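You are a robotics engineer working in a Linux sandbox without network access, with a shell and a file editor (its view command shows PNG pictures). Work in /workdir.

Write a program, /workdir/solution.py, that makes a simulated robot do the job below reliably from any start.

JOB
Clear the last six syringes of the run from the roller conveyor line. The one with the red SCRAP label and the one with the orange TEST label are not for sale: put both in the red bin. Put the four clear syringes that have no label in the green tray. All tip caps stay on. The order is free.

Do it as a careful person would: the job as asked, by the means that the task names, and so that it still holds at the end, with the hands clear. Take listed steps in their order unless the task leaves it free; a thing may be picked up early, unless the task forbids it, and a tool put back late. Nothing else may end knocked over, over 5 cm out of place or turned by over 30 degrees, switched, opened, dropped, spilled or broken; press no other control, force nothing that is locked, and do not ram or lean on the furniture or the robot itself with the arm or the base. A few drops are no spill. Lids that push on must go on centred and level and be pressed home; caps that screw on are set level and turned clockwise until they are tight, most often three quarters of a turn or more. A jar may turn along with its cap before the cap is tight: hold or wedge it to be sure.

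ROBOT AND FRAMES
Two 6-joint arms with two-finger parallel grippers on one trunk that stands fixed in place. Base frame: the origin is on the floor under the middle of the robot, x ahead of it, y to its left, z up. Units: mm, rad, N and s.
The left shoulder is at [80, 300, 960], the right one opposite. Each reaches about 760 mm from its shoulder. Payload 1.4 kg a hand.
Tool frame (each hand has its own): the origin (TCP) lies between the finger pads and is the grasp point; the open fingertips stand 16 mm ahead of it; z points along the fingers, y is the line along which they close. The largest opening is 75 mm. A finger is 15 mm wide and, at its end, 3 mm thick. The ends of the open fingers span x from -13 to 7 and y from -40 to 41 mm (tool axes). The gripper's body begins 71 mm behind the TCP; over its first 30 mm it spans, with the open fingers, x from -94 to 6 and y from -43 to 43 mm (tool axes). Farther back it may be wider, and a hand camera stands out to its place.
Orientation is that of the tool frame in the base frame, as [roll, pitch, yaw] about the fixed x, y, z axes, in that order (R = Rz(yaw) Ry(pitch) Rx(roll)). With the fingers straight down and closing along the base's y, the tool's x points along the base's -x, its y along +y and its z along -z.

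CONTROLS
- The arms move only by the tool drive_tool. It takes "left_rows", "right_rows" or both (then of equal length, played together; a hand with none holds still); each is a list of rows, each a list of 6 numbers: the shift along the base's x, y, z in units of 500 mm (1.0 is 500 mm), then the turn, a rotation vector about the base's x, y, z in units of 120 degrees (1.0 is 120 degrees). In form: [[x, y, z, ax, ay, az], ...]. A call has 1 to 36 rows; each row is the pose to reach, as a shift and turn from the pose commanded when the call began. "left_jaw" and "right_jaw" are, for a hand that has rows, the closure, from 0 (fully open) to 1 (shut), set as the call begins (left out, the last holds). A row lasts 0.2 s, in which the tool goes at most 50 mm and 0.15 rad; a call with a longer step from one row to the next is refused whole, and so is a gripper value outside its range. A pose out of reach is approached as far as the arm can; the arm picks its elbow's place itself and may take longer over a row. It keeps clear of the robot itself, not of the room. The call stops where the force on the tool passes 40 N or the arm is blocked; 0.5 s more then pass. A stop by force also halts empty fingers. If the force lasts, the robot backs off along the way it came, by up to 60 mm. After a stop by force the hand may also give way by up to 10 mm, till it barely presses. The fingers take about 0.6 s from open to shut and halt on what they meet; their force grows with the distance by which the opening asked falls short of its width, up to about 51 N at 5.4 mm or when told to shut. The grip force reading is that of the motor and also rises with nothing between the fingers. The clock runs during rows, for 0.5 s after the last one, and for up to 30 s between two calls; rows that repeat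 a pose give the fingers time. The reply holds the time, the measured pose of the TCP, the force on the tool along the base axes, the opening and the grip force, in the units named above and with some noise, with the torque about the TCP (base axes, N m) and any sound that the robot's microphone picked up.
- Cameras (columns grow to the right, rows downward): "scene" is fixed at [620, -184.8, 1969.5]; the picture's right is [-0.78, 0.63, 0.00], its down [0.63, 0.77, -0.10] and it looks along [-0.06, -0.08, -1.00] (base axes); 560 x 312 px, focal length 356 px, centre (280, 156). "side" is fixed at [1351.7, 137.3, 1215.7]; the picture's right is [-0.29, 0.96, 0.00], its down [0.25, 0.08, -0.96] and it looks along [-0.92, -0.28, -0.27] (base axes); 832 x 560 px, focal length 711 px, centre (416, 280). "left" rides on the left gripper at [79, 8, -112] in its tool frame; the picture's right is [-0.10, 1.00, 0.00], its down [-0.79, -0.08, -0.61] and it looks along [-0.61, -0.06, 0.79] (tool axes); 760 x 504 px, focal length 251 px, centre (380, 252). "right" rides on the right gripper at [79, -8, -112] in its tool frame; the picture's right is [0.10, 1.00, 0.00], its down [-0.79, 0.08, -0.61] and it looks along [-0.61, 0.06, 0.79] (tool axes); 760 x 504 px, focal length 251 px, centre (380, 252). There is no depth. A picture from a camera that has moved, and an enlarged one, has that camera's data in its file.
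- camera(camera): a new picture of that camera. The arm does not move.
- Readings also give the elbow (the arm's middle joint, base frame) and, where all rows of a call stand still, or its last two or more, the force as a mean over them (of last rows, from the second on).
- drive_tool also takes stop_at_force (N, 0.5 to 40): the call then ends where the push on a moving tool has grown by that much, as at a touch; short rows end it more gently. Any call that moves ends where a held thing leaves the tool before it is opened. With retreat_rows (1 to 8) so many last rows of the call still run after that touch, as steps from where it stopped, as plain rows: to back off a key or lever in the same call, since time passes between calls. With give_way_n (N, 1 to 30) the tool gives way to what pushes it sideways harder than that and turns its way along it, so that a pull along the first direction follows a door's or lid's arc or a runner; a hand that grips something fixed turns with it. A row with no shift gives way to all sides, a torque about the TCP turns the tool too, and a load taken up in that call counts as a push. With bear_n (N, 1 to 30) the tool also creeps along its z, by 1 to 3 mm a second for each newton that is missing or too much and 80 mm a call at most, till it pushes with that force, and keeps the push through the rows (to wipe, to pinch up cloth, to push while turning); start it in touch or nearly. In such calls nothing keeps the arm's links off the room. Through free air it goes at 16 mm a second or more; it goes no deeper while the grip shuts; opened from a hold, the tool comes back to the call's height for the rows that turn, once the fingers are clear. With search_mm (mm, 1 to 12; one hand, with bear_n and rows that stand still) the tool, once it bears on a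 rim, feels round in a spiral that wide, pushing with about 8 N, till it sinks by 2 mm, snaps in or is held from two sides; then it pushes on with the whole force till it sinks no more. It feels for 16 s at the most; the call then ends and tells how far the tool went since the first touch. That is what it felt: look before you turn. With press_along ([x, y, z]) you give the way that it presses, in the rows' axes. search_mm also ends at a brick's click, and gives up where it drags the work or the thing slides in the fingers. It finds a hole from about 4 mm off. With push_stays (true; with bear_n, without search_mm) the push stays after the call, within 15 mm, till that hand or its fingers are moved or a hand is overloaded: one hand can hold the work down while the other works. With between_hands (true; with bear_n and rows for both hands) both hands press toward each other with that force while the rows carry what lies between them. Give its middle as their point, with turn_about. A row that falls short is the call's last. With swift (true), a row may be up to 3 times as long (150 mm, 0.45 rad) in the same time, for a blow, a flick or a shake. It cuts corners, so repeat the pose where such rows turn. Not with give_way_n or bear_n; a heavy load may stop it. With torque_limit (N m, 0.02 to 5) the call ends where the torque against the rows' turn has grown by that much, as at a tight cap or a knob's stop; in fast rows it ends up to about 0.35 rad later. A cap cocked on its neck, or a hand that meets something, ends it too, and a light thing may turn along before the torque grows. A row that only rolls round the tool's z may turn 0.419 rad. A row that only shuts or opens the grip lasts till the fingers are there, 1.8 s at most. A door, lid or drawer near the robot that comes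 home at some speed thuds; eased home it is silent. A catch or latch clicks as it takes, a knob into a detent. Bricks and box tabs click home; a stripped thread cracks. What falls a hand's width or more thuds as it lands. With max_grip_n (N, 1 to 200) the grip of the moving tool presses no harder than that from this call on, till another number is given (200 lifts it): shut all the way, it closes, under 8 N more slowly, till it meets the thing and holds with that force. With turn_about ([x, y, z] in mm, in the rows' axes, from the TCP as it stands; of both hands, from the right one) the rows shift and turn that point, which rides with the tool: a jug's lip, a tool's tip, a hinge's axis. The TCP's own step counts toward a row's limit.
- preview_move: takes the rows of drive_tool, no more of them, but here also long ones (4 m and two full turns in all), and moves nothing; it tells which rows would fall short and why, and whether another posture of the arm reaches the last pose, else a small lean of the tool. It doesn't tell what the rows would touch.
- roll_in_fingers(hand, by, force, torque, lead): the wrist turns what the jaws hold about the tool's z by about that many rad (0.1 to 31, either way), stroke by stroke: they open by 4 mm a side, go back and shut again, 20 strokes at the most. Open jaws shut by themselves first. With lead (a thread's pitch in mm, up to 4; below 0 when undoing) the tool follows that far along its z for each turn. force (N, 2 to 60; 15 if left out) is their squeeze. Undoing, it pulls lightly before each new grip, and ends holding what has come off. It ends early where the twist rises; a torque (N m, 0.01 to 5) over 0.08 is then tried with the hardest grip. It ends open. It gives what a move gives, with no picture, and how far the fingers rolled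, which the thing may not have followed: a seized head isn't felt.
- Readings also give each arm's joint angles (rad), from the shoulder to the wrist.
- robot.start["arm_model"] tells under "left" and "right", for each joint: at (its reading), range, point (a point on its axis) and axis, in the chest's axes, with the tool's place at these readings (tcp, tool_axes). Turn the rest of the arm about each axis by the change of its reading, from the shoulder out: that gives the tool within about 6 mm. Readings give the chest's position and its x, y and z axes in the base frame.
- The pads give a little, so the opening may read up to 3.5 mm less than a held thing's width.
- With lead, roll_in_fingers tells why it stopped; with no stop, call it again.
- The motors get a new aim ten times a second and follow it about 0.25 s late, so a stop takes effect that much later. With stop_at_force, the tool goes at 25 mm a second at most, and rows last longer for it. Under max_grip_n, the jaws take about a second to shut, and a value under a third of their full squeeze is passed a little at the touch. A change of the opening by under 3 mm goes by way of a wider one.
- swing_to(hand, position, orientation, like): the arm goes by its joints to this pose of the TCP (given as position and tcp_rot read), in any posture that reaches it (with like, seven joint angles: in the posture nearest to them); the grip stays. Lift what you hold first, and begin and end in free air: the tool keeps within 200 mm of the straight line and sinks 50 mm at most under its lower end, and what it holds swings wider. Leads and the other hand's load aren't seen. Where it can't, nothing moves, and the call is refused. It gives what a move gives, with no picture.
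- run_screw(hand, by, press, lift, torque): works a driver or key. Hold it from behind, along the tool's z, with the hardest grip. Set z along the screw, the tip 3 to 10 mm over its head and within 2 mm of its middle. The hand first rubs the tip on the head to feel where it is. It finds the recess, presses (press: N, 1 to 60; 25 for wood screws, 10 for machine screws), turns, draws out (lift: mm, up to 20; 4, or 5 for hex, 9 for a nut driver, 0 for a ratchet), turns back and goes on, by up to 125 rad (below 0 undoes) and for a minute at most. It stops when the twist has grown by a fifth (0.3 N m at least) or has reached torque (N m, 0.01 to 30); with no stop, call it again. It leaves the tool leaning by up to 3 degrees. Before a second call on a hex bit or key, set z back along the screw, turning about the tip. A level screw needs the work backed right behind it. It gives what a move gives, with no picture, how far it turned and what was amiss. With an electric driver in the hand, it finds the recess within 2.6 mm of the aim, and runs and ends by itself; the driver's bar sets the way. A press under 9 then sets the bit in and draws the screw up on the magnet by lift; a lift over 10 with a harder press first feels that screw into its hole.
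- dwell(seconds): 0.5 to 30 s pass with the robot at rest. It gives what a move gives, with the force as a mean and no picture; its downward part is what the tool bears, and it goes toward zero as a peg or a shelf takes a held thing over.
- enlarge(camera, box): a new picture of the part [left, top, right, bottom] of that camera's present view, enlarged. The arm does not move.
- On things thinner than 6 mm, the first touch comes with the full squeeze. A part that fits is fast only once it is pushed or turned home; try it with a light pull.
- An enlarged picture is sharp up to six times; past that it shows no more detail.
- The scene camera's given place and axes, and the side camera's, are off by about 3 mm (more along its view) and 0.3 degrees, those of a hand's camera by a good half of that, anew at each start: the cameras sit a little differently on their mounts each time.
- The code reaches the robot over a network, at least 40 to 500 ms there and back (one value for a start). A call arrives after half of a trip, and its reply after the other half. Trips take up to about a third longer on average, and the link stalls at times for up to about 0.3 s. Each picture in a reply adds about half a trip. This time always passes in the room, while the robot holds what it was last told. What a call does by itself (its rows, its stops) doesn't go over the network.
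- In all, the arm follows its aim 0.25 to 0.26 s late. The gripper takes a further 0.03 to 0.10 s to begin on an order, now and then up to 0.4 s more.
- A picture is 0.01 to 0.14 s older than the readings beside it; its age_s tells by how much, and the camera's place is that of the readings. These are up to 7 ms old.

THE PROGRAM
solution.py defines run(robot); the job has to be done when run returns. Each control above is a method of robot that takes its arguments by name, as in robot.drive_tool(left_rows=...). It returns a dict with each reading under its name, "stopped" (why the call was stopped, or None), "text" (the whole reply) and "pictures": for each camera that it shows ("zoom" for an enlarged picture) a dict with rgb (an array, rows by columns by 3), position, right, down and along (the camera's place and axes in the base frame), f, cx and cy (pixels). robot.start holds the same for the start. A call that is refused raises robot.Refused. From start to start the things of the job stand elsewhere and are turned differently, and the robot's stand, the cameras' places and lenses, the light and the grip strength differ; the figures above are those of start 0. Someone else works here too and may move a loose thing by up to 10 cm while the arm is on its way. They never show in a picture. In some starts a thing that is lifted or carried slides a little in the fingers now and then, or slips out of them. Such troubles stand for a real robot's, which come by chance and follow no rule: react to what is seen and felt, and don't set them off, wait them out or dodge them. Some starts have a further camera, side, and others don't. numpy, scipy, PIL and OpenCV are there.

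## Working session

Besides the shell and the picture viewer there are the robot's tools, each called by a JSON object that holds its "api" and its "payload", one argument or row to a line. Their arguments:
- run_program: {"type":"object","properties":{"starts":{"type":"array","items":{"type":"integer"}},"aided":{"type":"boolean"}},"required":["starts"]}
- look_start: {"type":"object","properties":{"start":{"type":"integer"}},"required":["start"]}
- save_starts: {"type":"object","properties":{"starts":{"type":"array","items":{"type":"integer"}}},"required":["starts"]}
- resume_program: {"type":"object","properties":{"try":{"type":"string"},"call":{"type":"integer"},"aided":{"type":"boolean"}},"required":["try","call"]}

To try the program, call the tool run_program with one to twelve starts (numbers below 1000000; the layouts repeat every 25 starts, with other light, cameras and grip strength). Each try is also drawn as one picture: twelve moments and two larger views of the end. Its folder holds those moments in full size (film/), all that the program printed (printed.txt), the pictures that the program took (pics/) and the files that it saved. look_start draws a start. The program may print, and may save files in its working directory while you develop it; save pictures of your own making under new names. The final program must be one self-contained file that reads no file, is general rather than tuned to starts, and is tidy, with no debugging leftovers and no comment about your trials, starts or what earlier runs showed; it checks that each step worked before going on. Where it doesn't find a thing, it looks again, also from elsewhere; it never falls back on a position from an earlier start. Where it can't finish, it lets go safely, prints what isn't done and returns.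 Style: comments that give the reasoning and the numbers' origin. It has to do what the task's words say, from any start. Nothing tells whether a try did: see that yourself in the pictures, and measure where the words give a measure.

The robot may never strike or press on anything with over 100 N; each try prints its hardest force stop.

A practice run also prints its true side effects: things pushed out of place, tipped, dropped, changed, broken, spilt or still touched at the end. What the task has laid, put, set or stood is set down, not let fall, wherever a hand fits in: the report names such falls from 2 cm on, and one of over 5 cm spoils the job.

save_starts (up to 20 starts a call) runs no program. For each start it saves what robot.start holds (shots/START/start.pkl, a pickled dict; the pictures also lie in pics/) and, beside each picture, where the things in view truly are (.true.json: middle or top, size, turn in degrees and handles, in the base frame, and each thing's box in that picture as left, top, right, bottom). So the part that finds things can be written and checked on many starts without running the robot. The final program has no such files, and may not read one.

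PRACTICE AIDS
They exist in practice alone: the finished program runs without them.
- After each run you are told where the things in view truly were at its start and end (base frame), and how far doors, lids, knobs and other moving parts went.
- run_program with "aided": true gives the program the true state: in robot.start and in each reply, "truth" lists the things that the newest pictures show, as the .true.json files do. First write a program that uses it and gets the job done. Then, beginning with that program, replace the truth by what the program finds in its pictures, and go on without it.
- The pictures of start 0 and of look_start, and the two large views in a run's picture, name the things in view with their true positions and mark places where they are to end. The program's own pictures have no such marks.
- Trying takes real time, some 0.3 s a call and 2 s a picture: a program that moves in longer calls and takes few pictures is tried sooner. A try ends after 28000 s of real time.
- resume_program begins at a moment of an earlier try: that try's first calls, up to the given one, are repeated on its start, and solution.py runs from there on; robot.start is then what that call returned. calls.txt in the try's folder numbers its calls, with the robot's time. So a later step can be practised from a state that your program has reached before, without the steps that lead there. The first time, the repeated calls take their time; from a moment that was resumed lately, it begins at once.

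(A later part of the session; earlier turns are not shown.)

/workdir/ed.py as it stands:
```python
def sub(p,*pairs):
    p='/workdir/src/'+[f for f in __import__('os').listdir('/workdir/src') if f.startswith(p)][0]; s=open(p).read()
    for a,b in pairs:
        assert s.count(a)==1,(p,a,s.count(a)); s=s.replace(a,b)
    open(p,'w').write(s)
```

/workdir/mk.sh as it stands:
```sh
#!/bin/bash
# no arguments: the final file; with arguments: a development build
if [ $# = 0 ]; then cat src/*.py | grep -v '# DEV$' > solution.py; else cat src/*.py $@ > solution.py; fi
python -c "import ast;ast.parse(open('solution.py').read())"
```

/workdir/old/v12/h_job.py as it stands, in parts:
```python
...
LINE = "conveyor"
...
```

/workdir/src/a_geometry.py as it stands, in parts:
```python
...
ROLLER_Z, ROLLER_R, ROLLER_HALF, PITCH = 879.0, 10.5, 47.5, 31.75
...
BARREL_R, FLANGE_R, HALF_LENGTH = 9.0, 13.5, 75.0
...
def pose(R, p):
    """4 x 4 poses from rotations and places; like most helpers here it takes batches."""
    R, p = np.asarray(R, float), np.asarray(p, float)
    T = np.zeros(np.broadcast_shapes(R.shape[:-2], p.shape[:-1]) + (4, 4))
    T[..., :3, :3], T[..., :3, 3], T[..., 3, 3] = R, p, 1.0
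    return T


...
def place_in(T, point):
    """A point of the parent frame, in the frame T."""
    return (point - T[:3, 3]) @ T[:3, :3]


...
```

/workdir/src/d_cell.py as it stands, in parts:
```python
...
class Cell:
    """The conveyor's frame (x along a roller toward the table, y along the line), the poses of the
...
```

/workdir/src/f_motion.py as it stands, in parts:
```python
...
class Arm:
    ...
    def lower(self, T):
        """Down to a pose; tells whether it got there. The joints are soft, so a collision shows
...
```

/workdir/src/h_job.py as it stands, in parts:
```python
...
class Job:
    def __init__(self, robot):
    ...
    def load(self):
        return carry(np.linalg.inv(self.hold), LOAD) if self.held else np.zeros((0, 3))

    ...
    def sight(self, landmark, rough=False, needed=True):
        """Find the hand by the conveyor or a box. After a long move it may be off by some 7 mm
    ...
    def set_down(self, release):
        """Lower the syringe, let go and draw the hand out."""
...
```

```bash
cd /workdir && ./mk.sh && d=runs/058_start294088; wc -l $d/notes.txt; head -c 900 $d/notes.txt; echo ...; grep -n -i -E 'trouble|backing|pick|lay|release' $d/notes.txt | cut -c1-190 | tail -60; cat dev.py | cut -c1-200
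```

```text
1771 runs/058_start294088/notes.txt
  0.0  fit 0 find_mount 0.87 0.73 [ 3.   0.4 -0.1] [0. 0. 0.]
  3.7  fit - find_box 1.00 0.99
  3.7  fit - find_box 1.00 1.00
  3.7  fit - find_line 0.77 0.36
  3.7  fit - find_line 0.75 0.48
  3.7  fit - find_line 0.75 0.46
  3.7  fit - search_syringe* 0.66 0.52
  3.7  fit - search_syringe* 0.67 0.57
  3.7  fit - search_syringe* 0.71 0.44
  3.7  fit - search_syringe* 0.82 0.77
  3.7 spot [ 527. -532.  890.] 135 0.67 0.82 L0.57
  3.7  fit - search_syringe* 0.68 0.42
  3.7  fit - search_syringe* 0.65 0.63
  3.7  fit - search_syringe* 0.71 0.47
  3.7  fit - search_syringe* 0.83 0.80
  3.7 spot [ 708. -352.  890.] 135 0.65 0.83 L0.59
  3.7  fit - search_syringe* 0.72 0.62
  3.7  fit - search_syringe* 0.80 0.63
  3.7 spot [ 575. -490.  890.] 135 0.60 0.80 L0.00
  3.7  fit - search_syringe* 0.67 0.66
  3.7  fit - search_syringe* 0.77 0.66
  3.7  fit - search_syringe* 0.67 0.38
  3.7  fit - se...
60: 25.6 release 9 [639.5 -79.7   6.8] [ 25. -46.  -0.] 45.0
64: 33.4 release 9 [639.5 -79.7   6.7] [ 25. -46.  -0.] 39.0
68: 36.4 release 9 [639.5 -79.7   7. ] [ 25. -47.  -0.] 43.0
233: 68.7 release 13 [ 663.5 -103.8   10.7] [ 29. -50.   5.] 38.0
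237: 78.6 release 15 [ 663.5 -103.8   11. ] [ 29. -49.   5.] 35.0
241: 81.5 release 15 [ 663.5 -103.8   11.2] [ 29. -49.   5.] 35.0
293:114.0 release 14 [613.5 -52.5  11.4] [ 20. -47.   6.] 48.0
297:123.4 release 14 [613.5 -52.5  11.4] [ 20. -47.   6.] 48.0
301:126.1 release 14 [613.5 -52.5  11.4] [ 21. -47.   6.] 50.0
364:166.6 release 14 [514.4  64.6   4.5] [ 84. -32.  24.] 28.0
368:179.7 release 8 [514.4  64.6   4.5] [ 84. -32.  24.] 38.0
372:182.3 release 9 [514.4  64.6   4.5] [ 84. -32.  24.] 36.0
438:221.1 release 5 [ 371.5 -690.2   21.4] [  7. -45.  -2.] 152.0
528:271.1 release 70 [498.5  47.6  29.9] [ 62. -40.  11.] 42.0
532:284.3 release 60 [495.6  51.7  22.5] [ 97. -40.  23.] 22.0
536:287.9 release 60 [495.6  51.7  22.3] [ 98. -40.  23.] 19.0
614:331.2 release 17 [510.6  56.8  13.2] [ 77. -31.  24.] 49.0
618:333.7 release 20 [510.6  56.8  14.5] [ 77. -32.  24.] 42.0
622:336.5 release 20 [510.6  56.8  14.4] [ 77. -32.  24.] 41.0
630:345.4 TROUBLE something is in the way of the syringe
631:347.9 release 3 [ 371.5 -690.2   18.8] [  6. -32.   6.] 64.0
678:361.8 release 53 [490.4  46.2  20.6] [ 88. -32.  18.] 23.0
682:381.9 release 49 [490.4  46.2  19.8] [ 88. -33.  18.] 24.0
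686:384.5 release 50 [490.4  46.2  20. ] [ 88. -33.  18.] 24.0
765:423.4 release 5 [ 371.5 -690.2   20.4] [  7. -45.  -1.] 154.0
849:455.4 TROUBLE a syringe is not where it was
943:480.8 TROUBLE a syringe is not where it was
1026:515.4 TROUBLE the syringe is not between the fingers
1109:551.7 TROUBLE the syringe is not between the fingers
1309:589.8 release 47 [ 682.5 -122.1   24.2] [ 29. -43.  30.] 53.0
1418:603.5 TROUBLE the syringe sits askew in the fingers
1419:606.4 release 2 [ 371.5 -690.2   18.8] [  6. -43.   0.] 158.0
1465:618.1 release 2 [ 371.5 -690.2   18.8] [  6. -43.   0.] 154.0
1474:631.1 TROUBLE something is in the way of the syringe
1475:633.8 release 2 [ 438.9 -623.    18.8] [ -6. -43.   0.] 152.0
1521:635.4 release 2 [ 438.9 -623.    18.8] [ -6. -43.   0.] 152.0
1530:648.4 TROUBLE something is in the way of the syringe
1531:651.0 release 3 [ 483.9 -578.2   18.8] [-13. -43.   0.] 138.0
1577:652.4 release 3 [ 483.9 -578.2   18.8] [-13. -43.   0.] 138.0
1586:665.9 TROUBLE something is in the way of the syringe
1587:668.5 release 5 [ 528.9 -533.4   18.8] [-20. -43.   0.] 118.0
1633:670.0 release 5 [ 528.9 -533.4   18.8] [-20. -43.   0.] 118.0
1641:682.2 TROUBLE something is in the way of the syringe
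1642:684.7 release 7 [ 573.9 -488.6   18.8] [-27. -43.  -6.] 98.0
1688:686.1 release 7 [ 573.9 -488.6   18.8] [-27. -43.  -6.] 98.0
1696:698.4 TROUBLE something is in the way of the syringe
1697:700.8 release 11 [ 618.9 -443.7   18.8] [-33. -43.  -6.] 65.0
1704:708.3 TROUBLE something is in the way of the syringe

# ---- development only
import pickle, time
LOG=[]; NOTE=[]; VERB=True
def note(*a):
    print('%5.1f'%NOW[0],*a,file=open('notes.txt','a'))
    if a[0] in ('CALL',): print('%5.1f'%NOW[0],*a)
NOW=[0.0]
class Spy:
    def __init__(s,r): s.r=r; s.start=r.start; s.Refused=r.Refused; s.truth=r.start.get('truth'); s.n=0
    def __getattr__(s,name):
        def call(**kw):
            r=getattr(s.r,name)(**kw); s.n+=1
            NOW[0]=r.get('time',NOW[0])
            if r.get('truth'): s.truth=r['truth']
            e={k:v for k,v in r.items() if k!='pictures'}; e['pics']={k:{**p,'rgb':cv2.imencode('.jpg',p['rgb'],[cv2.IMWRITE_JPEG_QUALITY,95,cv2.IMWRITE_JPEG_SAMPLING_FACTOR,cv2.IMWRITE_JPEG_SAMPLING_
            LOG.append(dict(n=s.n,name=name,kw=kw,**e))
            if r.get('stopped') or 'sound' in r.get('text','').lower() or 'hear' in r.get('text','').lower(): note('CALL',s.n,r.get('stopped'),r['text'][r['text'].find('heard'):][:60])
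            return r
        return call
_fit=fit_edges; FITS=[]
def fit_edges(view,edges_at,freedom,pivot,restarts=0):
    import sys
    F=_fit(view,edges_at,freedom,pivot,restarts); who=sys._getframe(1).f_code.co_name
    if who in('locate_hand','fit_syringe'): who=sys._getframe(2).f_code.co_name+'*'
    if view.rgb.shape[1]>1000 or who.startswith('<gen'):
        if not who.startswith('<gen'): note(' fit -',who,'%.2f %.2f'%(F.support,F.weakest))
        return F
    im=view.rgb.copy(); e=edges_at(F.move)
    if e is not None and len(e.points):
        for p,r in zip(view.pixels(e.points),responses(view,e,2)[:,1:4].max(1)): cv2.circle(im,tuple(np.int32(np.round(p))),1,(0,255,0) if r>.25 else (255,0,255),-1)
    txt='%s %.2f %.2f %s %s'%(who,F.support,F.weakest,(carry(F.move,pivot[None])[0]-pivot).round(1),np.degrees(turn_of(F.move[:3,:3])).round(1))
    cv2.imwrite('fit%03d.jpg'%len(FITS),cv2.putText(im[...,::-1].copy(),'%d '%len(FITS)+txt,(5,im.shape[0]-8),0,.5,(0,255,255),1)); note(' fit',len(FITS),txt); FITS.append(txt)
    return F
import copy
_look=Arm.look; JOB=[]; _init=Job.__init__
def init(s,r): JOB.append(s); _init(s,r)
def look(s):
    j=JOB[0]; v=_look(s); c=j.cell
    LOG[-1]['state']=copy.deepcopy(dict(shift=s.shift,twist=s.twist,width=s.width,hold=j.hold,held=j.held and (j.held.pose,j.held.labelled),line=c.line,boxes={b.name:T for b,T in c.boxes.items()},syr=
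Arm.look=look; Job.__init__=init
_run=run
def run(robot):
    robot=Spy(robot)
    try: _run(robot)
    finally: pickle.dump(dict(start={k:v for k,v in robot.start.items()},log=LOG),open('log.pkl','wb'))
```

```bash
cd /workdir && d=runs/058_start294088; grep -v -E ' fit - |search_syringe\*' $d/notes.txt | awk '$1+0>=200 && $1+0<=632' | grep -v -E 'fit_from' | grep -v -E 'spot \[ *(6[0-9][0-9]|5[01][0-9]|49[0-9])\. +(-?[0-9]+)\. +87' | cut -c1-125 | head -150
```

```text
201.8 spot [ 708. -352.  890.] 135 0.64 0.82 L0.59
201.8 spot [ 756. -311.  890.] 135 0.55 0.84 L0.00
201.8 survey 6 [(648.0, -87.0, 45), (489.0, 47.0, 125)]
201.8 chose 52 -45 yaw 0 roll -7 cost 50
201.8 --- [ 707. -353.  890.] True 8.4
201.8 chose 52 -45 yaw 0 roll -7 cost 50
211.0  fit 156 sight* 0.91 0.55 [-2.7  1.   0.4] [ 0.7 -0.2 -0.5]
211.0 grasp [-44. -45.  -8.] 59.0 21.0
214.0  fit 163 sight* 0.87 0.67 [-0.4  0.9 -0.1] [0.  0.1 0.2]
214.0  fit 164 sight_syringe* 0.84 0.43 [ 0.6 -0.4  0. ] [0. 0. 0.]
217.4 pressed [ 0.  -0.  -2.1]
219.6 shut 6.5 [ 0.   0.2 -2. ]
221.1 release 5 [ 371.5 -690.2   21.4] [  7. -45.  -2.] 152.0
226.2  fit 165 sight* 0.89 0.52 [ 2.1 -5.5  0.4] [-0.3  0.7 -0.2]
227.6 down [-0.2 -0.3 -1.8]
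228.8 down [ 1.3 -0.6  1.1]
230.1 down [ 1.3 -2.8  4.4]
231.3 down [ 2.9 -2.6  3.7]
234.8 opened 21.0
242.1 spot [ 409. -721.  890.] -41 0.73 0.86 L0.47
242.1 spot [ 756. -311.  890.] 135 0.55 0.84 L0.00
242.1 survey 6 [(648.0, -87.0, 45), (489.0, 47.0, 125)]
242.1 chose -48 -22 yaw 0 roll 0 cost 16
242.1 --- [ 409. -721.  890.] True 18.0
242.1 chose -48 -22 yaw 0 roll 0 cost 16
254.4  fit 166 sight* 0.89 0.59 [-1.7  1.6  0.4] [-0.9 -0.2  0.3]
254.4 chose 0 -45 yaw 0 roll 5 cost 57
256.3  fit 173 sight* 0.89 0.32 [ 2.8  1.2 -0. ] [0.5 0.2 0.3]
256.3 grasp [ 17. -25.   5.] 7.0 14.0
259.8 down [ 0.5 -1.1 -1.5]
261.0 down [-0.9  0.8 -0.9]
262.1  fit 180 sight* 0.81 0.10 [-0.4  0.4 -0.1] [ 0.1 -0.   0.1]
262.1  fit 181 sight_syringe* 0.74 0.46 [-2.1  1.9  0.8] [-0.8 -1.1  0.7]
267.3 pressed [-0.4  0.1 -3. ]
269.7 shut 17.3 [ 1.6  1.3 -2.4]
271.1 load 0.79 0.79 [0.7 0.1 4.9] [-0.   5.   1.2]
271.1 release 70 [498.5  47.6  29.9] [ 62. -40.  11.] 42.0
284.3  fit 183 sight* 0.87 0.75 [-6.2  6.7 -2. ] [ 0.3  0.2 -2.5]
284.3 load 0.83 0.83 [ 0.4 -0.   0.8] [0.  0.7 0.3]
284.3 release 60 [495.6  51.7  22.5] [ 97. -40.  23.] 22.0
287.9  fit 185 sight* 0.98 0.89 [ 2.4 -3.2  0.3] [-0.8 -0.7  0.2]
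287.9 load 0.81 0.81 [-0.3 -0.  -0.3] [-0.  -0.3 -0.2]
287.9 release 60 [495.6  51.7  22.3] [ 98. -40.  23.] 19.0
289.5 down [2.3 2.5 8.9]
290.7 down [2.1 2.8 0. ]
291.9 down [2.6 3.4 7.4]
293.0 down [1.7 1.3 2.3]
294.2 down [-3.4 -2.1 -5. ]
295.2 down [-0.2 -1.   1.1]
296.4 down [-1.3 -1.3 -5.6]
299.7 opened 21.2
306.6 spot [ 756. -311.  890.] 135 0.56 0.84 L0.00
306.6 survey 6 [(648.0, -87.0, 45), (482.0, 47.0, 118)]
306.6 chose -30 -30 yaw 0 roll 18 cost 60
306.6 --- [517.  12. 917.] True 18.0
306.6 chose -30 -30 yaw 0 roll 18 cost 60
315.5  fit 187 sight* 0.94 0.77 [ 5.2 -8.7  2.2] [ 1.3 -0.7  2.9]
315.5 grasp [94. -5. 16.] -27.0 30.0
317.1 down [ 1.8  2.4 -0.5]
318.4 down [-1.1 -1.3 -1.6]
319.4 down [0.7 0.4 5.3]
320.6 down [-0.9 -1.1 -1.9]
321.7 down [ 0.3  0.2 -2.3]
322.9  fit 194 sight* 0.86 0.64 [0.7 2.6 0.3] [-0.4  0.1  0. ]
322.9  fit 195 sight_syringe* 0.56 0.24 [ 1.  -0.5  1.3] [-0.  -0.   0.3]
324.4  fit 196 sight* 0.86 0.63 [-0.4  0.5 -0.3] [-0.2  0.2  0.1]
324.4  fit 197 sight_syringe* 0.61 0.37 [-0.3 -0.2  0.3] [-0.1 -0.1 -0.4]
327.5 pressed [ 2.   1.7 -2. ]
329.7 shut 17.0 [ 0.9  0.9 -3.2]
331.2 load 0.93 0.93 [-0.6 -1.   3.2] [-0.  -0.9 -1.4]
331.2 release 17 [510.6  56.8  13.2] [ 77. -31.  24.] 49.0
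333.7  fit 199 sight* 1.00 1.00 [ 2.3 -1.1 -0.3] [-0.4  1.5 -0.9]
333.7 load 0.96 0.96 [ 0.3 -0.2  0.6] [ 0.  -0.4 -0. ]
333.7 release 20 [510.6  56.8  14.5] [ 77. -32.  24.] 42.0
336.5  fit 201 sight* 0.97 0.91 [ 0.   0.5 -0.5] [-0.2  0.1 -0.1]
336.5 load 0.94 0.94 [ 0.  -0.1 -0.1] [ 0.  -0.   0.1]
336.5 release 20 [510.6  56.8  14.4] [ 77. -32.  24.] 41.0
337.9 down [-0.6  0.4  1.5]
339.1 down [-0.2 -0.  -3.5]
340.3 down [ -0.7  -1.1 -11.1]
341.6 down [0.7 1.5 6.6]
343.0 down [ 0.3  0.3 -0.8]
344.2 down [ 4.4  3.6 10. ]
345.4 down [5.  6.1 9.3]
345.4 TROUBLE something is in the way of the syringe
347.9 release 3 [ 371.5 -690.2   18.8] [  6. -32.   6.] 64.0
361.8 spot [ 756. -311.  890.] 135 0.56 0.84 L0.00
361.8 survey 5 [(648.0, -87.0, 45), (481.0, 47.0, 118)]
361.8 chose 0 -22 yaw 0 roll 0 cost 2
361.8 release 53 [490.4  46.2  20.6] [ 88. -32.  18.] 23.0
381.9  fit 203 sight* 1.00 1.00 [-3.   3.2 -0.6] [ 0.  -0.5  0.6]
381.9 load 0.96 0.96 [ 0.6 -0.2 -0.8] [ 0.  -0.8 -0.2]
381.9 release 49 [490.4  46.2  19.8] [ 88. -33.  18.] 24.0
384.5  fit 205 sight* 0.97 0.92 [-0.1  0.2 -0.2] [-0.1 -0.1 -0.1]
384.5 load 0.92 0.92 [-0.4 -0.1  0.3] [ 0.  -0.8 -0.1]
384.5 release 50 [490.4  46.2  20. ] [ 88. -33.  18.] 24.0
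386.1 down [-0.2  0.7  2.5]
387.3 down [-1.   1.3 -3.4]
388.3 down [ 0.2 -0.3  1.9]
389.5 down [0.3 0.7 0.9]
390.8 down [-1.5 -1.2 -4.7]
395.1 opened 22.1
401.5 spot [ 756. -311.  890.] 135 0.56 0.83 L0.00
401.5 spot [489.  49. 874.] -50 0.47 0.88 L0.66
401.5 spot [412.  45. 944.] 21 0.27 0.33 L0.18
401.5 survey 6 [(648.0, -87.0, 45), (481.0, 47.0, 118)]
401.5 chose 52 -45 yaw 0 roll -25 cost 93
401.5 --- [ 756. -311.  890.] False 8.4
401.5 chose 52 -45 yaw 0 roll -25 cost 93
411.6  fit 207 sight* 0.93 0.66 [-1.5  0.2  0.3] [ 1.5  0.1 -0.9]
411.6 grasp [-48. -45. -25.] 59.0 21.0
414.4  fit 210 sight* 0.87 0.48 [ 0.7  2.2 -0.3] [0.1 0.1 0.3]
414.4  fit 211 sight_syringe* 0.91 0.75 [-0.5  0.6  0. ] [0. 0. 0.]
415.7  fit 212 sight* 0.86 0.47 [0.1 0.7 0.1] [-0.   0.   0.1]
415.7  fit 213 sight_syringe* 0.95 0.84 [0. 0. 0.] [0. 0. 0.]
419.5 pressed [ 1.1 -0.2 -0.8]
421.8 shut 7.7 [ 0.8 -0.2 -1. ]
423.4 release 5 [ 371.5 -690.2   20.4] [  7. -45.  -1.] 154.0
428.9  fit 214 sight* 0.90 0.49 [-0.3 -6.7 -0.3] [-0.7  1.  -0.3]
430.5 down [-0.2  1.1 -3.6]
431.6 down [-0.5 -0.3  0.6]
432.8 down [ 3.  -2.6  4.7]
434.0 down [ 1.9 -3.6  4.6]
437.5 opened 20.8
445.0 spot [ 408. -720.  890.] -39 0.71 0.83 L0.00
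445.0 spot [489.  49. 874.] -50 0.47 0.87 L0.67
445.0 spot [414.  45. 945.] 22 0.30 0.34 L0.23
445.0 survey 6 [(648.0, -87.0, 45), (481.0, 47.0, 118)]
445.0 chose -30 -45 yaw 0 roll 0 cost 6
445.0 --- [ 408. -720.  890.] False 18.0
445.0 chose -30 -45 yaw 0 roll 0 cost 6
455.4  fit 215 sight* 0.82 0.34 [-0.3  0.4  0.1] [-0.1 -0.2  0.2]
455.4 TROUBLE a syringe is not where it was
466.8 spot [ 408. -720.  890.] -39 0.71 0.86 L0.00
466.8 spot [489.  49. 874.] -50 0.47 0.89 L0.67
466.8 spot [412.  46. 944.] 21 0.30 0.34 L0.19
466.8 survey 6 [(648.0, -87.0, 45), (481.0, 47.0, 118)]
466.8 chose -30 -45 yaw 0 roll 0 cost 6
466.8 --- [ 408. -720.  890.] False 18.0
466.8 chose -30 -45 yaw 0 roll 0 cost 6
477.2  fit 222 sight* 0.83 0.45 [ 0.3 -0.5 -0.2] [ 0. -0. -0.]
477.2 chose 22 -45 yaw 0 roll 0 cost 9
479.0  fit 229 sight* 0.87 0.50 [1.2 3.5 0.3] [-0.2  0.2  0.5]
479.0 chose -30 -45 yaw 0 roll 0 cost 6
480.8  fit 236 sight* 0.87 0.56 [-1.2 -3.2  0.2] [ 0.2 -0.2 -0.4]
480.8 TROUBLE a syringe is not where it was
492.8 spot [ 408. -720.  890.] -39 0.71 0.83 L0.00
492.8 spot [489.  49. 874.] -50 0.47 0.89 L0.67
492.8 spot [414.  46. 945.] 21 0.30 0.36 L0.23
492.8 survey 6 [(648.0, -87.0, 45), (481.0, 47.0, 118)]
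```

```bash
cd /workdir && d=runs/058_start294088; grep -v -E ' fit - |search_syringe\*|fit_from| spot ' $d/notes.txt | awk '$1+0>=560 && $1+0<=650' | cut -c1-110 | head -60; grep -v -E ' fit - |search_syringe\*|fit_from| spot ' $d/notes.txt | tail -12 | cut -c1-100; python - <<'E'
import pickle,cv2,numpy as np
D=pickle.load(open('/workdir/runs/058_start294088/log.pkl','rb'))
t=0; ims=[]
for e in D['log']:
    t=e.get('time',t)
    if 'right' in e['pics'] and e['name']=='camera' and (570<t<650 or 283<t<289):
        im=np.ascontiguousarray(cv2.imdecode(e['pics']['right']['rgb'],1)[0:330,150:610,::-1]); cv2.putText(im,'%.0f'%t,(10,30),0,1,(0,255,255),2); ims.append(im)
ims=ims[:2]+ims[-7:]
while len(ims)%3: ims.append(ims[0]*0)
cv2.imwrite('/workdir/view/a.png',cv2.resize(np.vstack([np.hstack(ims[i:i+3]) for i in range(0,len(ims),3)]),None,fx=.8,fy=.8,interpolation=cv2.INTER_AREA))
E
```

```text
563.8 survey 6 [(648.0, -87.0, 45), (481.0, 47.0, 118)]
563.8 chose -30 -45 yaw 0 roll 0 cost 6
563.8 --- [ 408. -720.  890.] False 18.0
563.8 chose -30 -45 yaw 0 roll 0 cost 6
574.3  fit 261 sight* 0.81 0.39 [-1.   0.5 -1.3] [0.  0.  0.1]
574.3 chose 22 -45 yaw 0 roll 0 cost 9
575.8  fit 268 sight* 0.84 0.41 [ 0.3  0.7 -0.4] [0.  0.3 0.1]
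575.8 grasp [ 16. -30.  -0.] 29.0 50.0
578.6  fit 275 sight* 0.84 0.49 [0.9 2.3 0.1] [-0.3 -0.   0.2]
578.6  fit 276 sight_syringe* 0.47 0.39 [-3.8  3.8  1.4] [-0.2 -0.2 -2.5]
580.1  fit 277 sight* 0.89 0.41 [-0.1 -0.8  0.3] [ 0.  -0.1  0.1]
580.1  fit 278 sight_syringe* 0.51 0.44 [-2.3  2.   1.4] [-1.1 -1.4 -1. ]
585.7 pressed [ -0.3  -0.5 -10.1]
588.1 shut 16.8 [ -0.6  -0.8 -10.1]
589.8 load 0.61 0.61 [ 1.5 -0.3  0.6] [-0.   2.1  0.8]
589.8 release 47 [ 682.5 -122.1   24.2] [ 29. -43.  30.] 53.0
603.5  fit 385 sight* 0.91 0.57 [-0.2 -1.2  2. ] [0.2 0.2 0.4]
603.5 load 0.57 0.57 [3.  0.1 0.3] [ 0.1  3.9 -0.5]
603.5 TROUBLE the syringe sits askew in the fingers
606.4 release 2 [ 371.5 -690.2   18.8] [  6. -43.   0.] 158.0
618.1 survey 5 [(648.0, -87.0, 45), (481.0, 47.0, 118)]
618.1 release 2 [ 371.5 -690.2   18.8] [  6. -43.   0.] 154.0
622.9  fit 492 sight* 0.87 0.52 [ 0.4 -0.6 -0. ] [ 0.3  0.2 -0.3]
624.4 down [-1.4  2.1 -2.3]
625.4 down [ 0.2 -0.4 -1.1]
626.4 down [ 0.9 -1.   1.6]
627.7 down [ 1.1 -2.6  6.5]
628.7 down [ 0.5 -3.5  4.6]
629.9 down [ 2.1 -3.   9.8]
631.1 down [ 3.5 -4.3  8.8]
631.1 TROUBLE something is in the way of the syringe
633.8 release 2 [ 438.9 -623.    18.8] [ -6. -43.   0.] 152.0
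635.4 survey 5 [(648.0, -87.0, 45), (481.0, 47.0, 118)]
635.4 release 2 [ 438.9 -623.    18.8] [ -6. -43.   0.] 152.0
639.9  fit 493 sight* 0.90 0.54 [ 0.8 -0.3 -1. ] [ 0.3 -0.  -0.3]
641.4 down [-0.1 -0.3  0. ]
642.6 down [ 0.  -0.5  0.1]
643.8 down [-0.3  0.   0.1]
645.1 down [ 2.9 -2.8  6.2]
646.1 down [ 2.7 -2.3  5.4]
647.1 down [ 3.5 -4.4  9.9]
648.4 down [ 3.7 -4.1  9.1]
648.4 TROUBLE something is in the way of the syringe
697.4 down [ 2.5 -3.1 10. ]
698.4 down [ 2.6 -3.2  9.5]
698.4 TROUBLE something is in the way of the syringe
700.8 release 11 [ 618.9 -443.7   18.8] [-33. -43.  -6.] 65.0
702.3  fit 497 sight* 0.96 0.66 [-0.4  0.5 -0.3] [ 0.1 -0.  -0.1]
703.8 down [ 0.9 -0.8 -1.7]
704.8 down [-0.8  0.   1.2]
706.0 down [ 0.5 -0.8  0.6]
707.3 down [ 2.1 -1.   8.4]
708.3 down [ 2.8 -1.4  7. ]
708.3 TROUBLE something is in the way of the syringe
730.8 survey 6 [(648.0, -87.0, 45), (481.0, 47.0, 118)]
```

View /workdir/view/a.png

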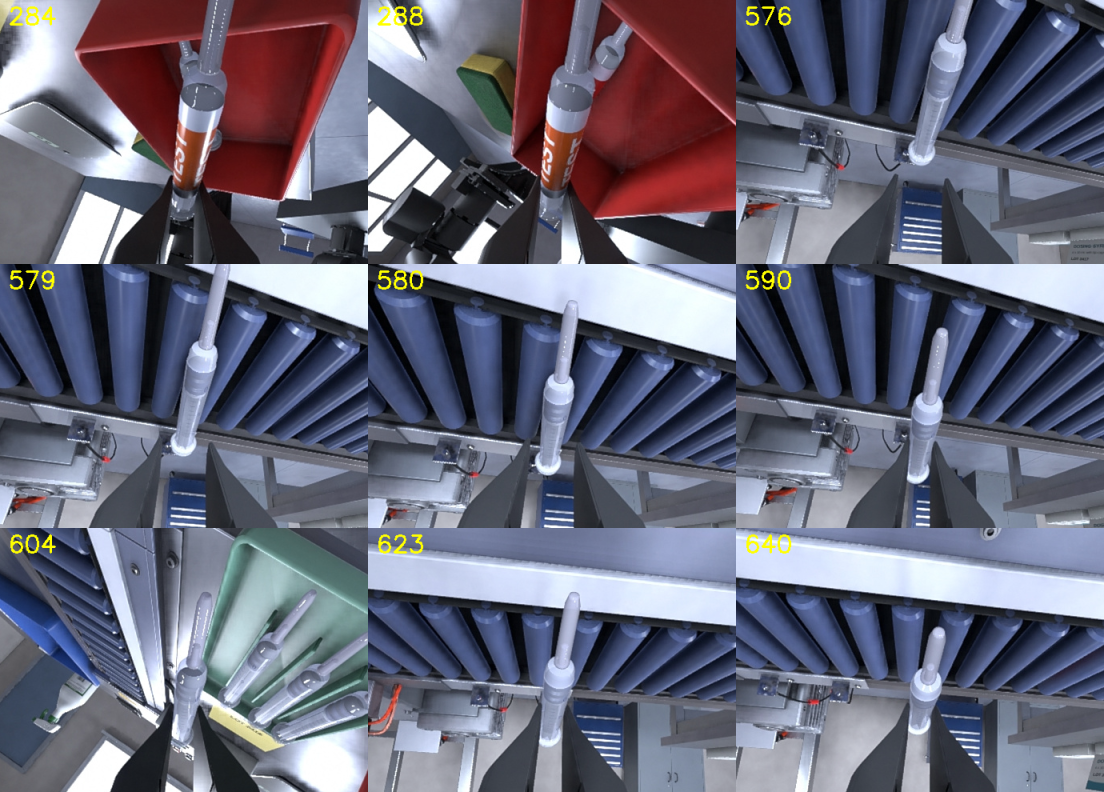

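```bash
cd /workdir && cat ed.py | head -20; grep -n -B2 -A12 'def set_down' src/h_job.py; grep -n -A3 'cell.syringes.remove' src/h_job.py; python - <<'E'
from ed import sub
sub('d',
("""    def __init__(self, line=None, blocked=()):
""","""    def __init__(self, line=None, blocked=(), seats=()):
"""),
("""stopped a syringe on its way down
""","""stopped a syringe on its way down
        self.seats = list(seats)        # the valleys from which a syringe has been taken
"""),
("""    def crowd(self, spots, radius):
""","""    def valley_at(self, point):
        \"\"\"The number of the valley at a point; the rollers have the whole numbers.\"\"\"
        return np.floor(place_in(self.line, point)[1] / PITCH) + 0.5

    def crowd(self, spots, radius):
"""))
sub('g',
("""    those a little over half the arm's reach away, where any grasp can be made.\"\"\"
""","""    those a little over half the arm's reach away, where any grasp can be made. In places,
    brackets beside the rollers would hold the flange up, so a valley in which a syringe is known
    to seat is worth being 150 mm off that distance.\"\"\"
"""),
("""    return spots, 200 * cell.crowd(spots, 1.5 * PITCH) + 25 * backward + 0.1 * far
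""","""    untried = ~np.isin(valley, cell.seats)
    return spots, 200 * cell.crowd(spots, 1.5 * PITCH) + 25 * backward + 0.1 * far + 15 * untried
"""))
sub('h',
("Cell(known.line, known.blocked)","Cell(known.line, known.blocked, known.seats)"),
("""        cell.syringes.remove(syringe)
""","""        cell.syringes.remove(syringe)
        if in_valley:
            cell.seats.append(cell.valley_at(syringe.pose[:3, 3]))
"""),
("""    def set_down(self, release):
        \"\"\"Lower the syringe, let go and draw the hand out.\"\"\"
""","""    def set_down(self, release, early=0.0):
        \"\"\"Lower the syringe, let go and draw the hand out; it may touch down `early` mm too high.\"\"\"
"""),
("""        if not arm.lower(release):
            self.cell.blocked""","""        if not arm.lower(release) and arm.pose[2, 3] > release[2, 3] + early:
            self.cell.blocked"""),
("""        self.sight(LINE, rough=True, needed=False)
        self.set_down(release)
""","""        self.sight(LINE, rough=True, needed=False)
        # A syringe that is held askew meets the rollers early, but can rest on them all the same.
        # Only from a barrel's thickness up may it have met another syringe instead.
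        self.set_down(release, early=2 * BARREL_R)
"""))
E
./mk.sh dev.py; diff -r old/v30 src | grep -c '^[<>]'
```

```text
def sub(p,*pairs):
    p='/workdir/src/'+[f for f in __import__('os').listdir('/workdir/src') if f.startswith(p)][0]; s=open(p).read()
    for a,b in pairs:
        assert s.count(a)==1,(p,a,s.count(a)); s=s.replace(a,b)
    open(p,'w').write(s)
315-        self.check_grip()
316-
317:    def set_down(self, release):
318-        """Lower the syringe, let go and draw the hand out."""
319-        arm = self.arm
320-        top = arm.pose[2, 3] - release[2, 3]
321-        if not arm.lower(release):
322-            self.cell.blocked.append((release @ np.linalg.inv(self.hold))[:3, 3])
323-            raise Trouble("something is in the way of the syringe")
324-        self.check_grip()
325-        arm.let_loose(LET_GO_OPENING)
326-        note("opened", arm.width)  # DEV
327-        self.held = None
328-        arm.rise(top + 20)
329-
290:        cell.syringes.remove(syringe)
291-        arm.rise(HOVER)
292-        self.check_grip()
293-        # Shut on the cap, the fingers hide the whole syringe from the hand's camera.
28
```

{"api": "run_program", "payload": {
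  "starts": [294088,837400,886288,220525,701013,701025]
}}

```text
start 294088: the program ran to its end; ended at 386 s after 266 calls; force stops 0; side effects: none; picture: runs/059_start294088/film.png
truly, at the start (base frame, mm): syringe middle [770.0, -316.0, 890.0], turned 45.0 degrees; syringe tray middle [659.0, -92.0, 870.0], turned 135.0 degrees; syringe middle [680.0, -405.0, 890.0], turned 45.0 degrees; syringe middle [634.0, -450.0, 890.0], turned 45.0 degrees; syringe middle [589.0, -495.0, 890.0], turned 45.0 degrees; test syringe middle [722.0, -357.0, 890.0], turned -135.0 degrees; reject bin middle [497.0, 47.0, 897.0], turned -145.0 degrees; scrap syringe middle [542.0, -537.0, 890.0], turned -135.0 degrees; sponge middle [530.0, 219.0, 876.0]; tip cap middle [543.0, -448.0, 891.0], turned 45.0 degrees; tip cap middle [495.0, -490.0, 890.0], turned -135.0 degrees; tip cap middle [587.0, -403.0, 891.0], turned 45.0 degrees; tip cap middle [633.0, -359.0, 891.0], turned 45.0 degrees; roller chain middle [641.0, -434.0, 879.0], slid to -0.0 (shut -4.0, open 36.0); tip cap middle [675.0, -311.0, 890.0], turned -135.0 degrees; syringe plunger middle [604.0, -510.0, 890.0], slid to 0.0 (shut 0.0, open 66.0)
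truly, at the end (base frame, mm): syringe middle [702.0, -120.0, 875.0], turned 135.0 degrees; syringe tray middle [660.0, -93.0, 870.0], turned 135.0 degrees; syringe middle [659.0, -73.0, 875.0], turned 133.0 degrees; syringe middle [635.0, -53.0, 875.0], turned 132.0 degrees; syringe middle [680.0, -96.0, 875.0], turned 136.0 degrees; test syringe middle [487.0, 57.0, 875.0], turned 35.0 degrees; reject bin middle [495.0, 46.0, 897.0], turned -146.0 degrees; scrap syringe middle [518.0, 74.0, 875.0], turned 33.0 degrees; sponge middle [530.0, 219.0, 876.0]; syringe plunger middle [507.0, 91.0, 876.0], slid to -0.0 (shut 0.0, open 66.0); syringe plunger middle [476.0, 75.0, 876.0], slid to -0.0 (shut 0.0, open 66.0); tip cap middle [554.0, 18.0, 872.0], turned 33.0 degrees; tip cap middle [523.0, 2.0, 872.0], turned 35.0 degrees; kitchen scale middle [746.0, 350.0, 869.0], turned 135.0 degrees; tip cap middle [588.0, -99.0, 872.0], turned 132.0 degrees; tip cap middle [613.0, -120.0, 872.0], turned 133.0 degrees
truly, parts that move: roller chain slides from -4 (shut) to 36 (open) mm: -0 at the start, -0 to -0 on the way, -0 at the end; syringe plunger slides from 0 (shut) to 66 (open) mm: 0 at the start, 0 to 0 on the way, -0 at the end; conveyor emergency stop slides from 0 (shut) to 8 (open) mm: 0 at the start, 0 to 0 on the way, 0 at the end; kitchen scale tare button slides from 0 (shut) to 2 (open) mm: -0 at the start, -0 to -0 on the way, -0 at the end
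Done: 4 of 4 syringes seen in the green tray.
Done: 2 of 2 syringes seen in the red bin.

start 837400: the program ran to its end; ended at 424 s after 282 calls; force stops 0; side effects: none; picture: runs/059_start837400/film.png
truly, at the start (base frame, mm): syringe middle [770.0, -316.0, 890.0], turned 45.0 degrees; syringe tray middle [683.0, -89.0, 872.0], turned 115.0 degrees; syringe middle [680.0, -405.0, 890.0], turned 45.0 degrees; syringe middle [634.0, -450.0, 890.0], turned 45.0 degrees; syringe middle [589.0, -495.0, 890.0], turned 45.0 degrees; test syringe middle [722.0, -357.0, 890.0], turned -135.0 degrees; reject bin middle [573.0, 42.0, 897.0], turned 135.0 degrees; scrap syringe middle [542.0, -537.0, 890.0], turned -135.0 degrees; sponge middle [530.0, 219.0, 876.0]; tip cap middle [543.0, -448.0, 891.0], turned 45.0 degrees; tip cap middle [495.0, -490.0, 890.0], turned -135.0 degrees; tip cap middle [587.0, -403.0, 891.0], turned 45.0 degrees; tip cap middle [633.0, -359.0, 891.0], turned 45.0 degrees; tip cap middle [675.0, -311.0, 890.0], turned -135.0 degrees; roller chain middle [641.0, -434.0, 879.0], slid to -0.0 (shut -4.0, open 36.0); syringe plunger middle [604.0, -510.0, 890.0], slid to 0.0 (shut 0.0, open 66.0)
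truly, at the end (base frame, mm): syringe middle [671.0, -35.0, 875.0], turned 114.0 degrees; syringe tray middle [683.0, -89.0, 872.0], turned 115.0 degrees; syringe middle [684.0, -64.0, 876.0], turned 111.0 degrees; syringe middle [697.0, -94.0, 877.0], turned 99.0 degrees; syringe middle [714.0, -123.0, 877.0], turned 115.0 degrees; test syringe middle [584.0, 48.0, 875.0], turned -41.0 degrees; reject bin middle [573.0, 42.0, 897.0], turned 135.0 degrees; scrap syringe middle [608.0, 23.0, 875.0], turned -45.0 degrees; sponge middle [530.0, 219.0, 876.0]; syringe plunger middle [598.0, 64.0, 876.0], slid to -0.0 (shut 0.0, open 66.0); tip cap middle [538.0, 1.0, 872.0], turned -41.0 degrees; syringe plunger middle [623.0, 37.0, 876.0], slid to -0.0 (shut 0.0, open 66.0); kitchen scale middle [746.0, 350.0, 869.0], turned 135.0 degrees; tip cap middle [561.0, -24.0, 872.0], turned -45.0 degrees; tip cap middle [611.0, -64.0, 873.0], turned 114.0 degrees; tip cap middle [625.0, -93.0, 873.0], turned 111.0 degrees
truly, parts that move: roller chain slides from -4 (shut) to 36 (open) mm: -0 at the start, -0 to -0 on the way, -0 at the end; syringe plunger slides from 0 (shut) to 66 (open) mm: 0 at the start, 0 to 0 on the way, -0 at the end; conveyor emergency stop slides from 0 (shut) to 8 (open) mm: 0 at the start, 0 to 0 on the way, 0 at the end; kitchen scale tare button slides from 0 (shut) to 2 (open) mm: -0 at the start, -0 to -0 on the way, -0 at the end
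Done: 4 of 4 syringes seen in the green tray.
Done: 2 of 2 syringes seen in the red bin.

start 886288: the program ran to its end; ended at 378 s after 280 calls; force stops 0; side effects: none; picture: runs/059_start886288/film.png
truly, at the start (base frame, mm): syringe middle [770.0, -316.0, 890.0], turned 45.0 degrees; syringe tray middle [659.0, -92.0, 870.0], turned 135.0 degrees; syringe middle [680.0, -405.0, 890.0], turned 45.0 degrees; syringe middle [634.0, -450.0, 890.0], turned 45.0 degrees; syringe middle [589.0, -495.0, 890.0], turned 45.0 degrees; test syringe middle [722.0, -357.0, 890.0], turned -135.0 degrees; reject bin middle [497.0, 47.0, 897.0], turned -145.0 degrees; scrap syringe middle [542.0, -537.0, 890.0], turned -135.0 degrees; sponge middle [530.0, 219.0, 876.0]; tip cap middle [543.0, -448.0, 891.0], turned 45.0 degrees; tip cap middle [495.0, -490.0, 890.0], turned -135.0 degrees; tip cap middle [587.0, -403.0, 891.0], turned 45.0 degrees; tip cap middle [633.0, -359.0, 891.0], turned 45.0 degrees; tip cap middle [675.0, -311.0, 890.0], turned -135.0 degrees; roller chain middle [641.0, -434.0, 879.0], slid to -0.0 (shut -4.0, open 36.0); syringe plunger middle [604.0, -510.0, 890.0], slid to 0.0 (shut 0.0, open 66.0)
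truly, at the end (base frame, mm): syringe middle [627.0, -52.0, 875.0], turned 136.0 degrees; syringe tray middle [659.0, -92.0, 870.0], turned 135.0 degrees; syringe middle [651.0, -72.0, 875.0], turned 131.0 degrees; syringe middle [678.0, -98.0, 875.0], turned 130.0 degrees; syringe middle [702.0, -124.0, 875.0], turned 136.0 degrees; test syringe middle [490.0, 57.0, 875.0], turned 36.0 degrees; reject bin middle [497.0, 47.0, 897.0], turned -145.0 degrees; scrap syringe middle [517.0, 75.0, 875.0], turned 34.0 degrees; sponge middle [530.0, 219.0, 876.0]; syringe plunger middle [504.0, 92.0, 876.0], slid to -0.0 (shut 0.0, open 66.0); syringe plunger middle [478.0, 74.0, 876.0], slid to 0.0 (shut 0.0, open 66.0); tip cap middle [556.0, 22.0, 872.0], turned 34.0 degrees; tip cap middle [528.0, 3.0, 872.0], turned 36.0 degrees; kitchen scale middle [746.0, 350.0, 869.0], turned 135.0 degrees; tip cap middle [583.0, -101.0, 872.0], turned 136.0 degrees; kitchen scale tare button middle [768.0, 450.0, 879.0], slid to -0.0 (shut 0.0, open 2.0)
truly, parts that move: roller chain slides from -4 (shut) to 36 (open) mm: -0 at the start, -0 to -0 on the way, -0 at the end; syringe plunger slides from 0 (shut) to 66 (open) mm: 0 at the start, 0 to 0 on the way, 0 at the end; kitchen scale tare button slides from 0 (shut) to 2 (open) mm: -0 at the start, -0 to -0 on the way, -0 at the end; conveyor emergency stop slides from 0 (shut) to 8 (open) mm: 0 at the start, 0 to 0 on the way, 0 at the end
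Done: 4 of 4 syringes seen in the green tray.
Done: 2 of 2 syringes seen in the red bin.

start 220525: the program ran to its end; ended at 416 s after 267 calls; force stops 0; side effects: none; picture: runs/059_start220525/film.png
truly, at the start (base frame, mm): syringe middle [770.0, -316.0, 890.0], turned 45.0 degrees; syringe tray middle [683.0, -89.0, 872.0], turned 115.0 degrees; syringe middle [680.0, -405.0, 890.0], turned 45.0 degrees; syringe middle [634.0, -450.0, 890.0], turned 45.0 degrees; syringe middle [589.0, -495.0, 890.0], turned 45.0 degrees; test syringe middle [722.0, -357.0, 890.0], turned -135.0 degrees; reject bin middle [573.0, 42.0, 897.0], turned 135.0 degrees; scrap syringe middle [542.0, -537.0, 890.0], turned -135.0 degrees; sponge middle [530.0, 219.0, 876.0]; tip cap middle [543.0, -448.0, 891.0], turned 45.0 degrees; tip cap middle [495.0, -490.0, 890.0], turned -135.0 degrees; tip cap middle [587.0, -403.0, 891.0], turned 45.0 degrees; tip cap middle [633.0, -359.0, 891.0], turned 45.0 degrees; tip cap middle [675.0, -311.0, 890.0], turned -135.0 degrees; roller chain middle [641.0, -434.0, 879.0], slid to -0.0 (shut -4.0, open 36.0); syringe plunger middle [604.0, -510.0, 890.0], slid to 0.0 (shut 0.0, open 66.0)
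truly, at the end (base frame, mm): syringe middle [671.0, -37.0, 875.0], turned 116.0 degrees; syringe tray middle [683.0, -89.0, 872.0], turned 115.0 degrees; syringe middle [682.0, -64.0, 876.0], turned 110.0 degrees; syringe middle [693.0, -97.0, 877.0], turned 115.0 degrees; syringe middle [712.0, -125.0, 878.0], turned 115.0 degrees; test syringe middle [566.0, 68.0, 875.0], turned -20.0 degrees; reject bin middle [572.0, 44.0, 897.0], turned 135.0 degrees; scrap syringe middle [588.0, 45.0, 875.0], turned -46.0 degrees; sponge middle [530.0, 219.0, 876.0]; syringe plunger middle [581.0, 83.0, 876.0], slid to 0.0 (shut 0.0, open 66.0); tip cap middle [519.0, 22.0, 872.0], turned -19.0 degrees; syringe plunger middle [603.0, 59.0, 876.0], slid to -0.0 (shut 0.0, open 66.0); tip cap middle [540.0, -1.0, 872.0], turned -46.0 degrees; kitchen scale middle [746.0, 350.0, 869.0], turned 135.0 degrees; tip cap middle [612.0, -67.0, 873.0], turned 116.0 degrees; tip cap middle [623.0, -94.0, 873.0], turned 110.0 degrees
truly, parts that move: roller chain slides from -4 (shut) to 36 (open) mm: -0 at the start, -0 to -0 on the way, -0 at the end; syringe plunger slides from 0 (shut) to 66 (open) mm: 0 at the start, 0 to 0 on the way, -0 at the end; conveyor emergency stop slides from 0 (shut) to 8 (open) mm: 0 at the start, 0 to 0 on the way, 0 at the end
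Backing off, since the syringe sits askew in the fingers.
Done: 4 of 4 syringes seen in the green tray.
Done: 2 of 2 syringes seen in the red bin.

start 701013: the program ran to its end; ended at 430 s after 271 calls; force stops 0; side effects: none; picture: runs/059_start701013/film.png
truly, at the start (base frame, mm): syringe middle [770.0, -316.0, 890.0], turned 45.0 degrees; syringe tray middle [659.0, -92.0, 870.0], turned 135.0 degrees; syringe middle [680.0, -405.0, 890.0], turned 45.0 degrees; syringe middle [634.0, -450.0, 890.0], turned 45.0 degrees; syringe middle [589.0, -495.0, 890.0], turned 45.0 degrees; test syringe middle [722.0, -357.0, 890.0], turned -135.0 degrees; reject bin middle [497.0, 47.0, 897.0], turned -145.0 degrees; scrap syringe middle [542.0, -537.0, 890.0], turned -135.0 degrees; sponge middle [530.0, 219.0, 876.0]; tip cap middle [543.0, -448.0, 891.0], turned 45.0 degrees; tip cap middle [495.0, -490.0, 890.0], turned -135.0 degrees; tip cap middle [587.0, -403.0, 891.0], turned 45.0 degrees; tip cap middle [633.0, -359.0, 891.0], turned 45.0 degrees; roller chain middle [641.0, -434.0, 879.0], slid to -0.0 (shut -4.0, open 36.0); tip cap middle [675.0, -311.0, 890.0], turned -135.0 degrees; syringe plunger middle [604.0, -510.0, 890.0], slid to 0.0 (shut 0.0, open 66.0)
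truly, at the end (base frame, mm): syringe middle [679.0, -95.0, 875.0], turned 133.0 degrees; syringe tray middle [659.0, -92.0, 870.0], turned 135.0 degrees; syringe middle [657.0, -75.0, 875.0], turned 133.0 degrees; syringe middle [626.0, -50.0, 875.0], turned 121.0 degrees; syringe middle [703.0, -122.0, 875.0], turned 136.0 degrees; test syringe middle [488.0, 54.0, 875.0], turned 32.0 degrees; reject bin middle [496.0, 46.0, 897.0], turned -146.0 degrees; scrap syringe middle [512.0, 73.0, 875.0], turned 31.0 degrees; sponge middle [530.0, 219.0, 876.0]; syringe plunger middle [499.0, 90.0, 876.0], slid to -0.0 (shut 0.0, open 66.0); syringe plunger middle [477.0, 72.0, 876.0], slid to 0.0 (shut 0.0, open 66.0); tip cap middle [550.0, 19.0, 872.0], turned 31.0 degrees; tip cap middle [524.0, -1.0, 872.0], turned 32.0 degrees; kitchen scale middle [746.0, 350.0, 869.0], turned 135.0 degrees; tip cap middle [581.0, -98.0, 872.0], turned 120.0 degrees; kitchen scale tare button middle [768.0, 450.0, 879.0], slid to -0.0 (shut 0.0, open 2.0)
truly, parts that move: roller chain slides from -4 (shut) to 36 (open) mm: -0 at the start, -0 to -0 on the way, -0 at the end; syringe plunger slides from 0 (shut) to 66 (open) mm: 0 at the start, 0 to 0 on the way, 0 at the end; kitchen scale tare button slides from 0 (shut) to 2 (open) mm: -0 at the start, -0 to -0 on the way, -0 at the end; conveyor emergency stop slides from 0 (shut) to 8 (open) mm: 0 at the start, 0 to 0 on the way, 0 at the end
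Done: 4 of 4 syringes seen in the green tray.
Done: 2 of 2 syringes seen in the red bin.

start 701025: the program ran to its end; ended at 395 s after 266 calls; force stops 0; side effects: none; picture: runs/059_start701025/film.png
truly, at the start (base frame, mm): syringe middle [770.0, -316.0, 890.0], turned 45.0 degrees; syringe tray middle [683.0, -89.0, 872.0], turned 115.0 degrees; syringe middle [680.0, -405.0, 890.0], turned 45.0 degrees; syringe middle [634.0, -450.0, 890.0], turned 45.0 degrees; syringe middle [589.0, -495.0, 890.0], turned 45.0 degrees; test syringe middle [722.0, -357.0, 890.0], turned -135.0 degrees; reject bin middle [573.0, 42.0, 897.0], turned 135.0 degrees; scrap syringe middle [542.0, -537.0, 890.0], turned -135.0 degrees; sponge middle [530.0, 219.0, 876.0]; tip cap middle [543.0, -448.0, 891.0], turned 45.0 degrees; tip cap middle [495.0, -490.0, 890.0], turned -135.0 degrees; tip cap middle [587.0, -403.0, 891.0], turned 45.0 degrees; tip cap middle [633.0, -359.0, 891.0], turned 45.0 degrees; roller chain middle [641.0, -434.0, 879.0], slid to -0.0 (shut -4.0, open 36.0); tip cap middle [675.0, -311.0, 890.0], turned -135.0 degrees; syringe plunger middle [604.0, -510.0, 890.0], slid to 0.0 (shut 0.0, open 66.0)
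truly, at the end (base frame, mm): syringe middle [667.0, -36.0, 875.0], turned 117.0 degrees; syringe tray middle [683.0, -89.0, 872.0], turned 115.0 degrees; syringe middle [682.0, -65.0, 876.0], turned 111.0 degrees; syringe middle [697.0, -95.0, 877.0], turned 109.0 degrees; syringe middle [711.0, -126.0, 878.0], turned 116.0 degrees; test syringe middle [573.0, 56.0, 875.0], turned -37.0 degrees; reject bin middle [573.0, 42.0, 897.0], turned 135.0 degrees; scrap syringe middle [602.0, 31.0, 875.0], turned -46.0 degrees; sponge middle [530.0, 219.0, 876.0]; syringe plunger middle [588.0, 71.0, 876.0], slid to 0.0 (shut 0.0, open 66.0); tip cap middle [527.0, 10.0, 872.0], turned -37.0 degrees; syringe plunger middle [617.0, 46.0, 876.0], slid to -0.0 (shut 0.0, open 66.0); kitchen scale middle [746.0, 350.0, 869.0], turned 135.0 degrees; tip cap middle [556.0, -16.0, 872.0], turned -46.0 degrees; tip cap middle [607.0, -64.0, 873.0], turned 117.0 degrees; batch card middle [760.0, 60.0, 860.0], turned 139.0 degrees
truly, parts that move: roller chain slides from -4 (shut) to 36 (open) mm: -0 at the start, -0 to -0 on the way, -0 at the end; syringe plunger slides from 0 (shut) to 66 (open) mm: 0 at the start, 0 to 0 on the way, -0 at the end; conveyor emergency stop slides from 0 (shut) to 8 (open) mm: 0 at the start, 0 to 0 on the way, 0 at the end
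Done: 4 of 4 syringes seen in the green tray.
Done: 2 of 2 syringes seen in the red bin.
```

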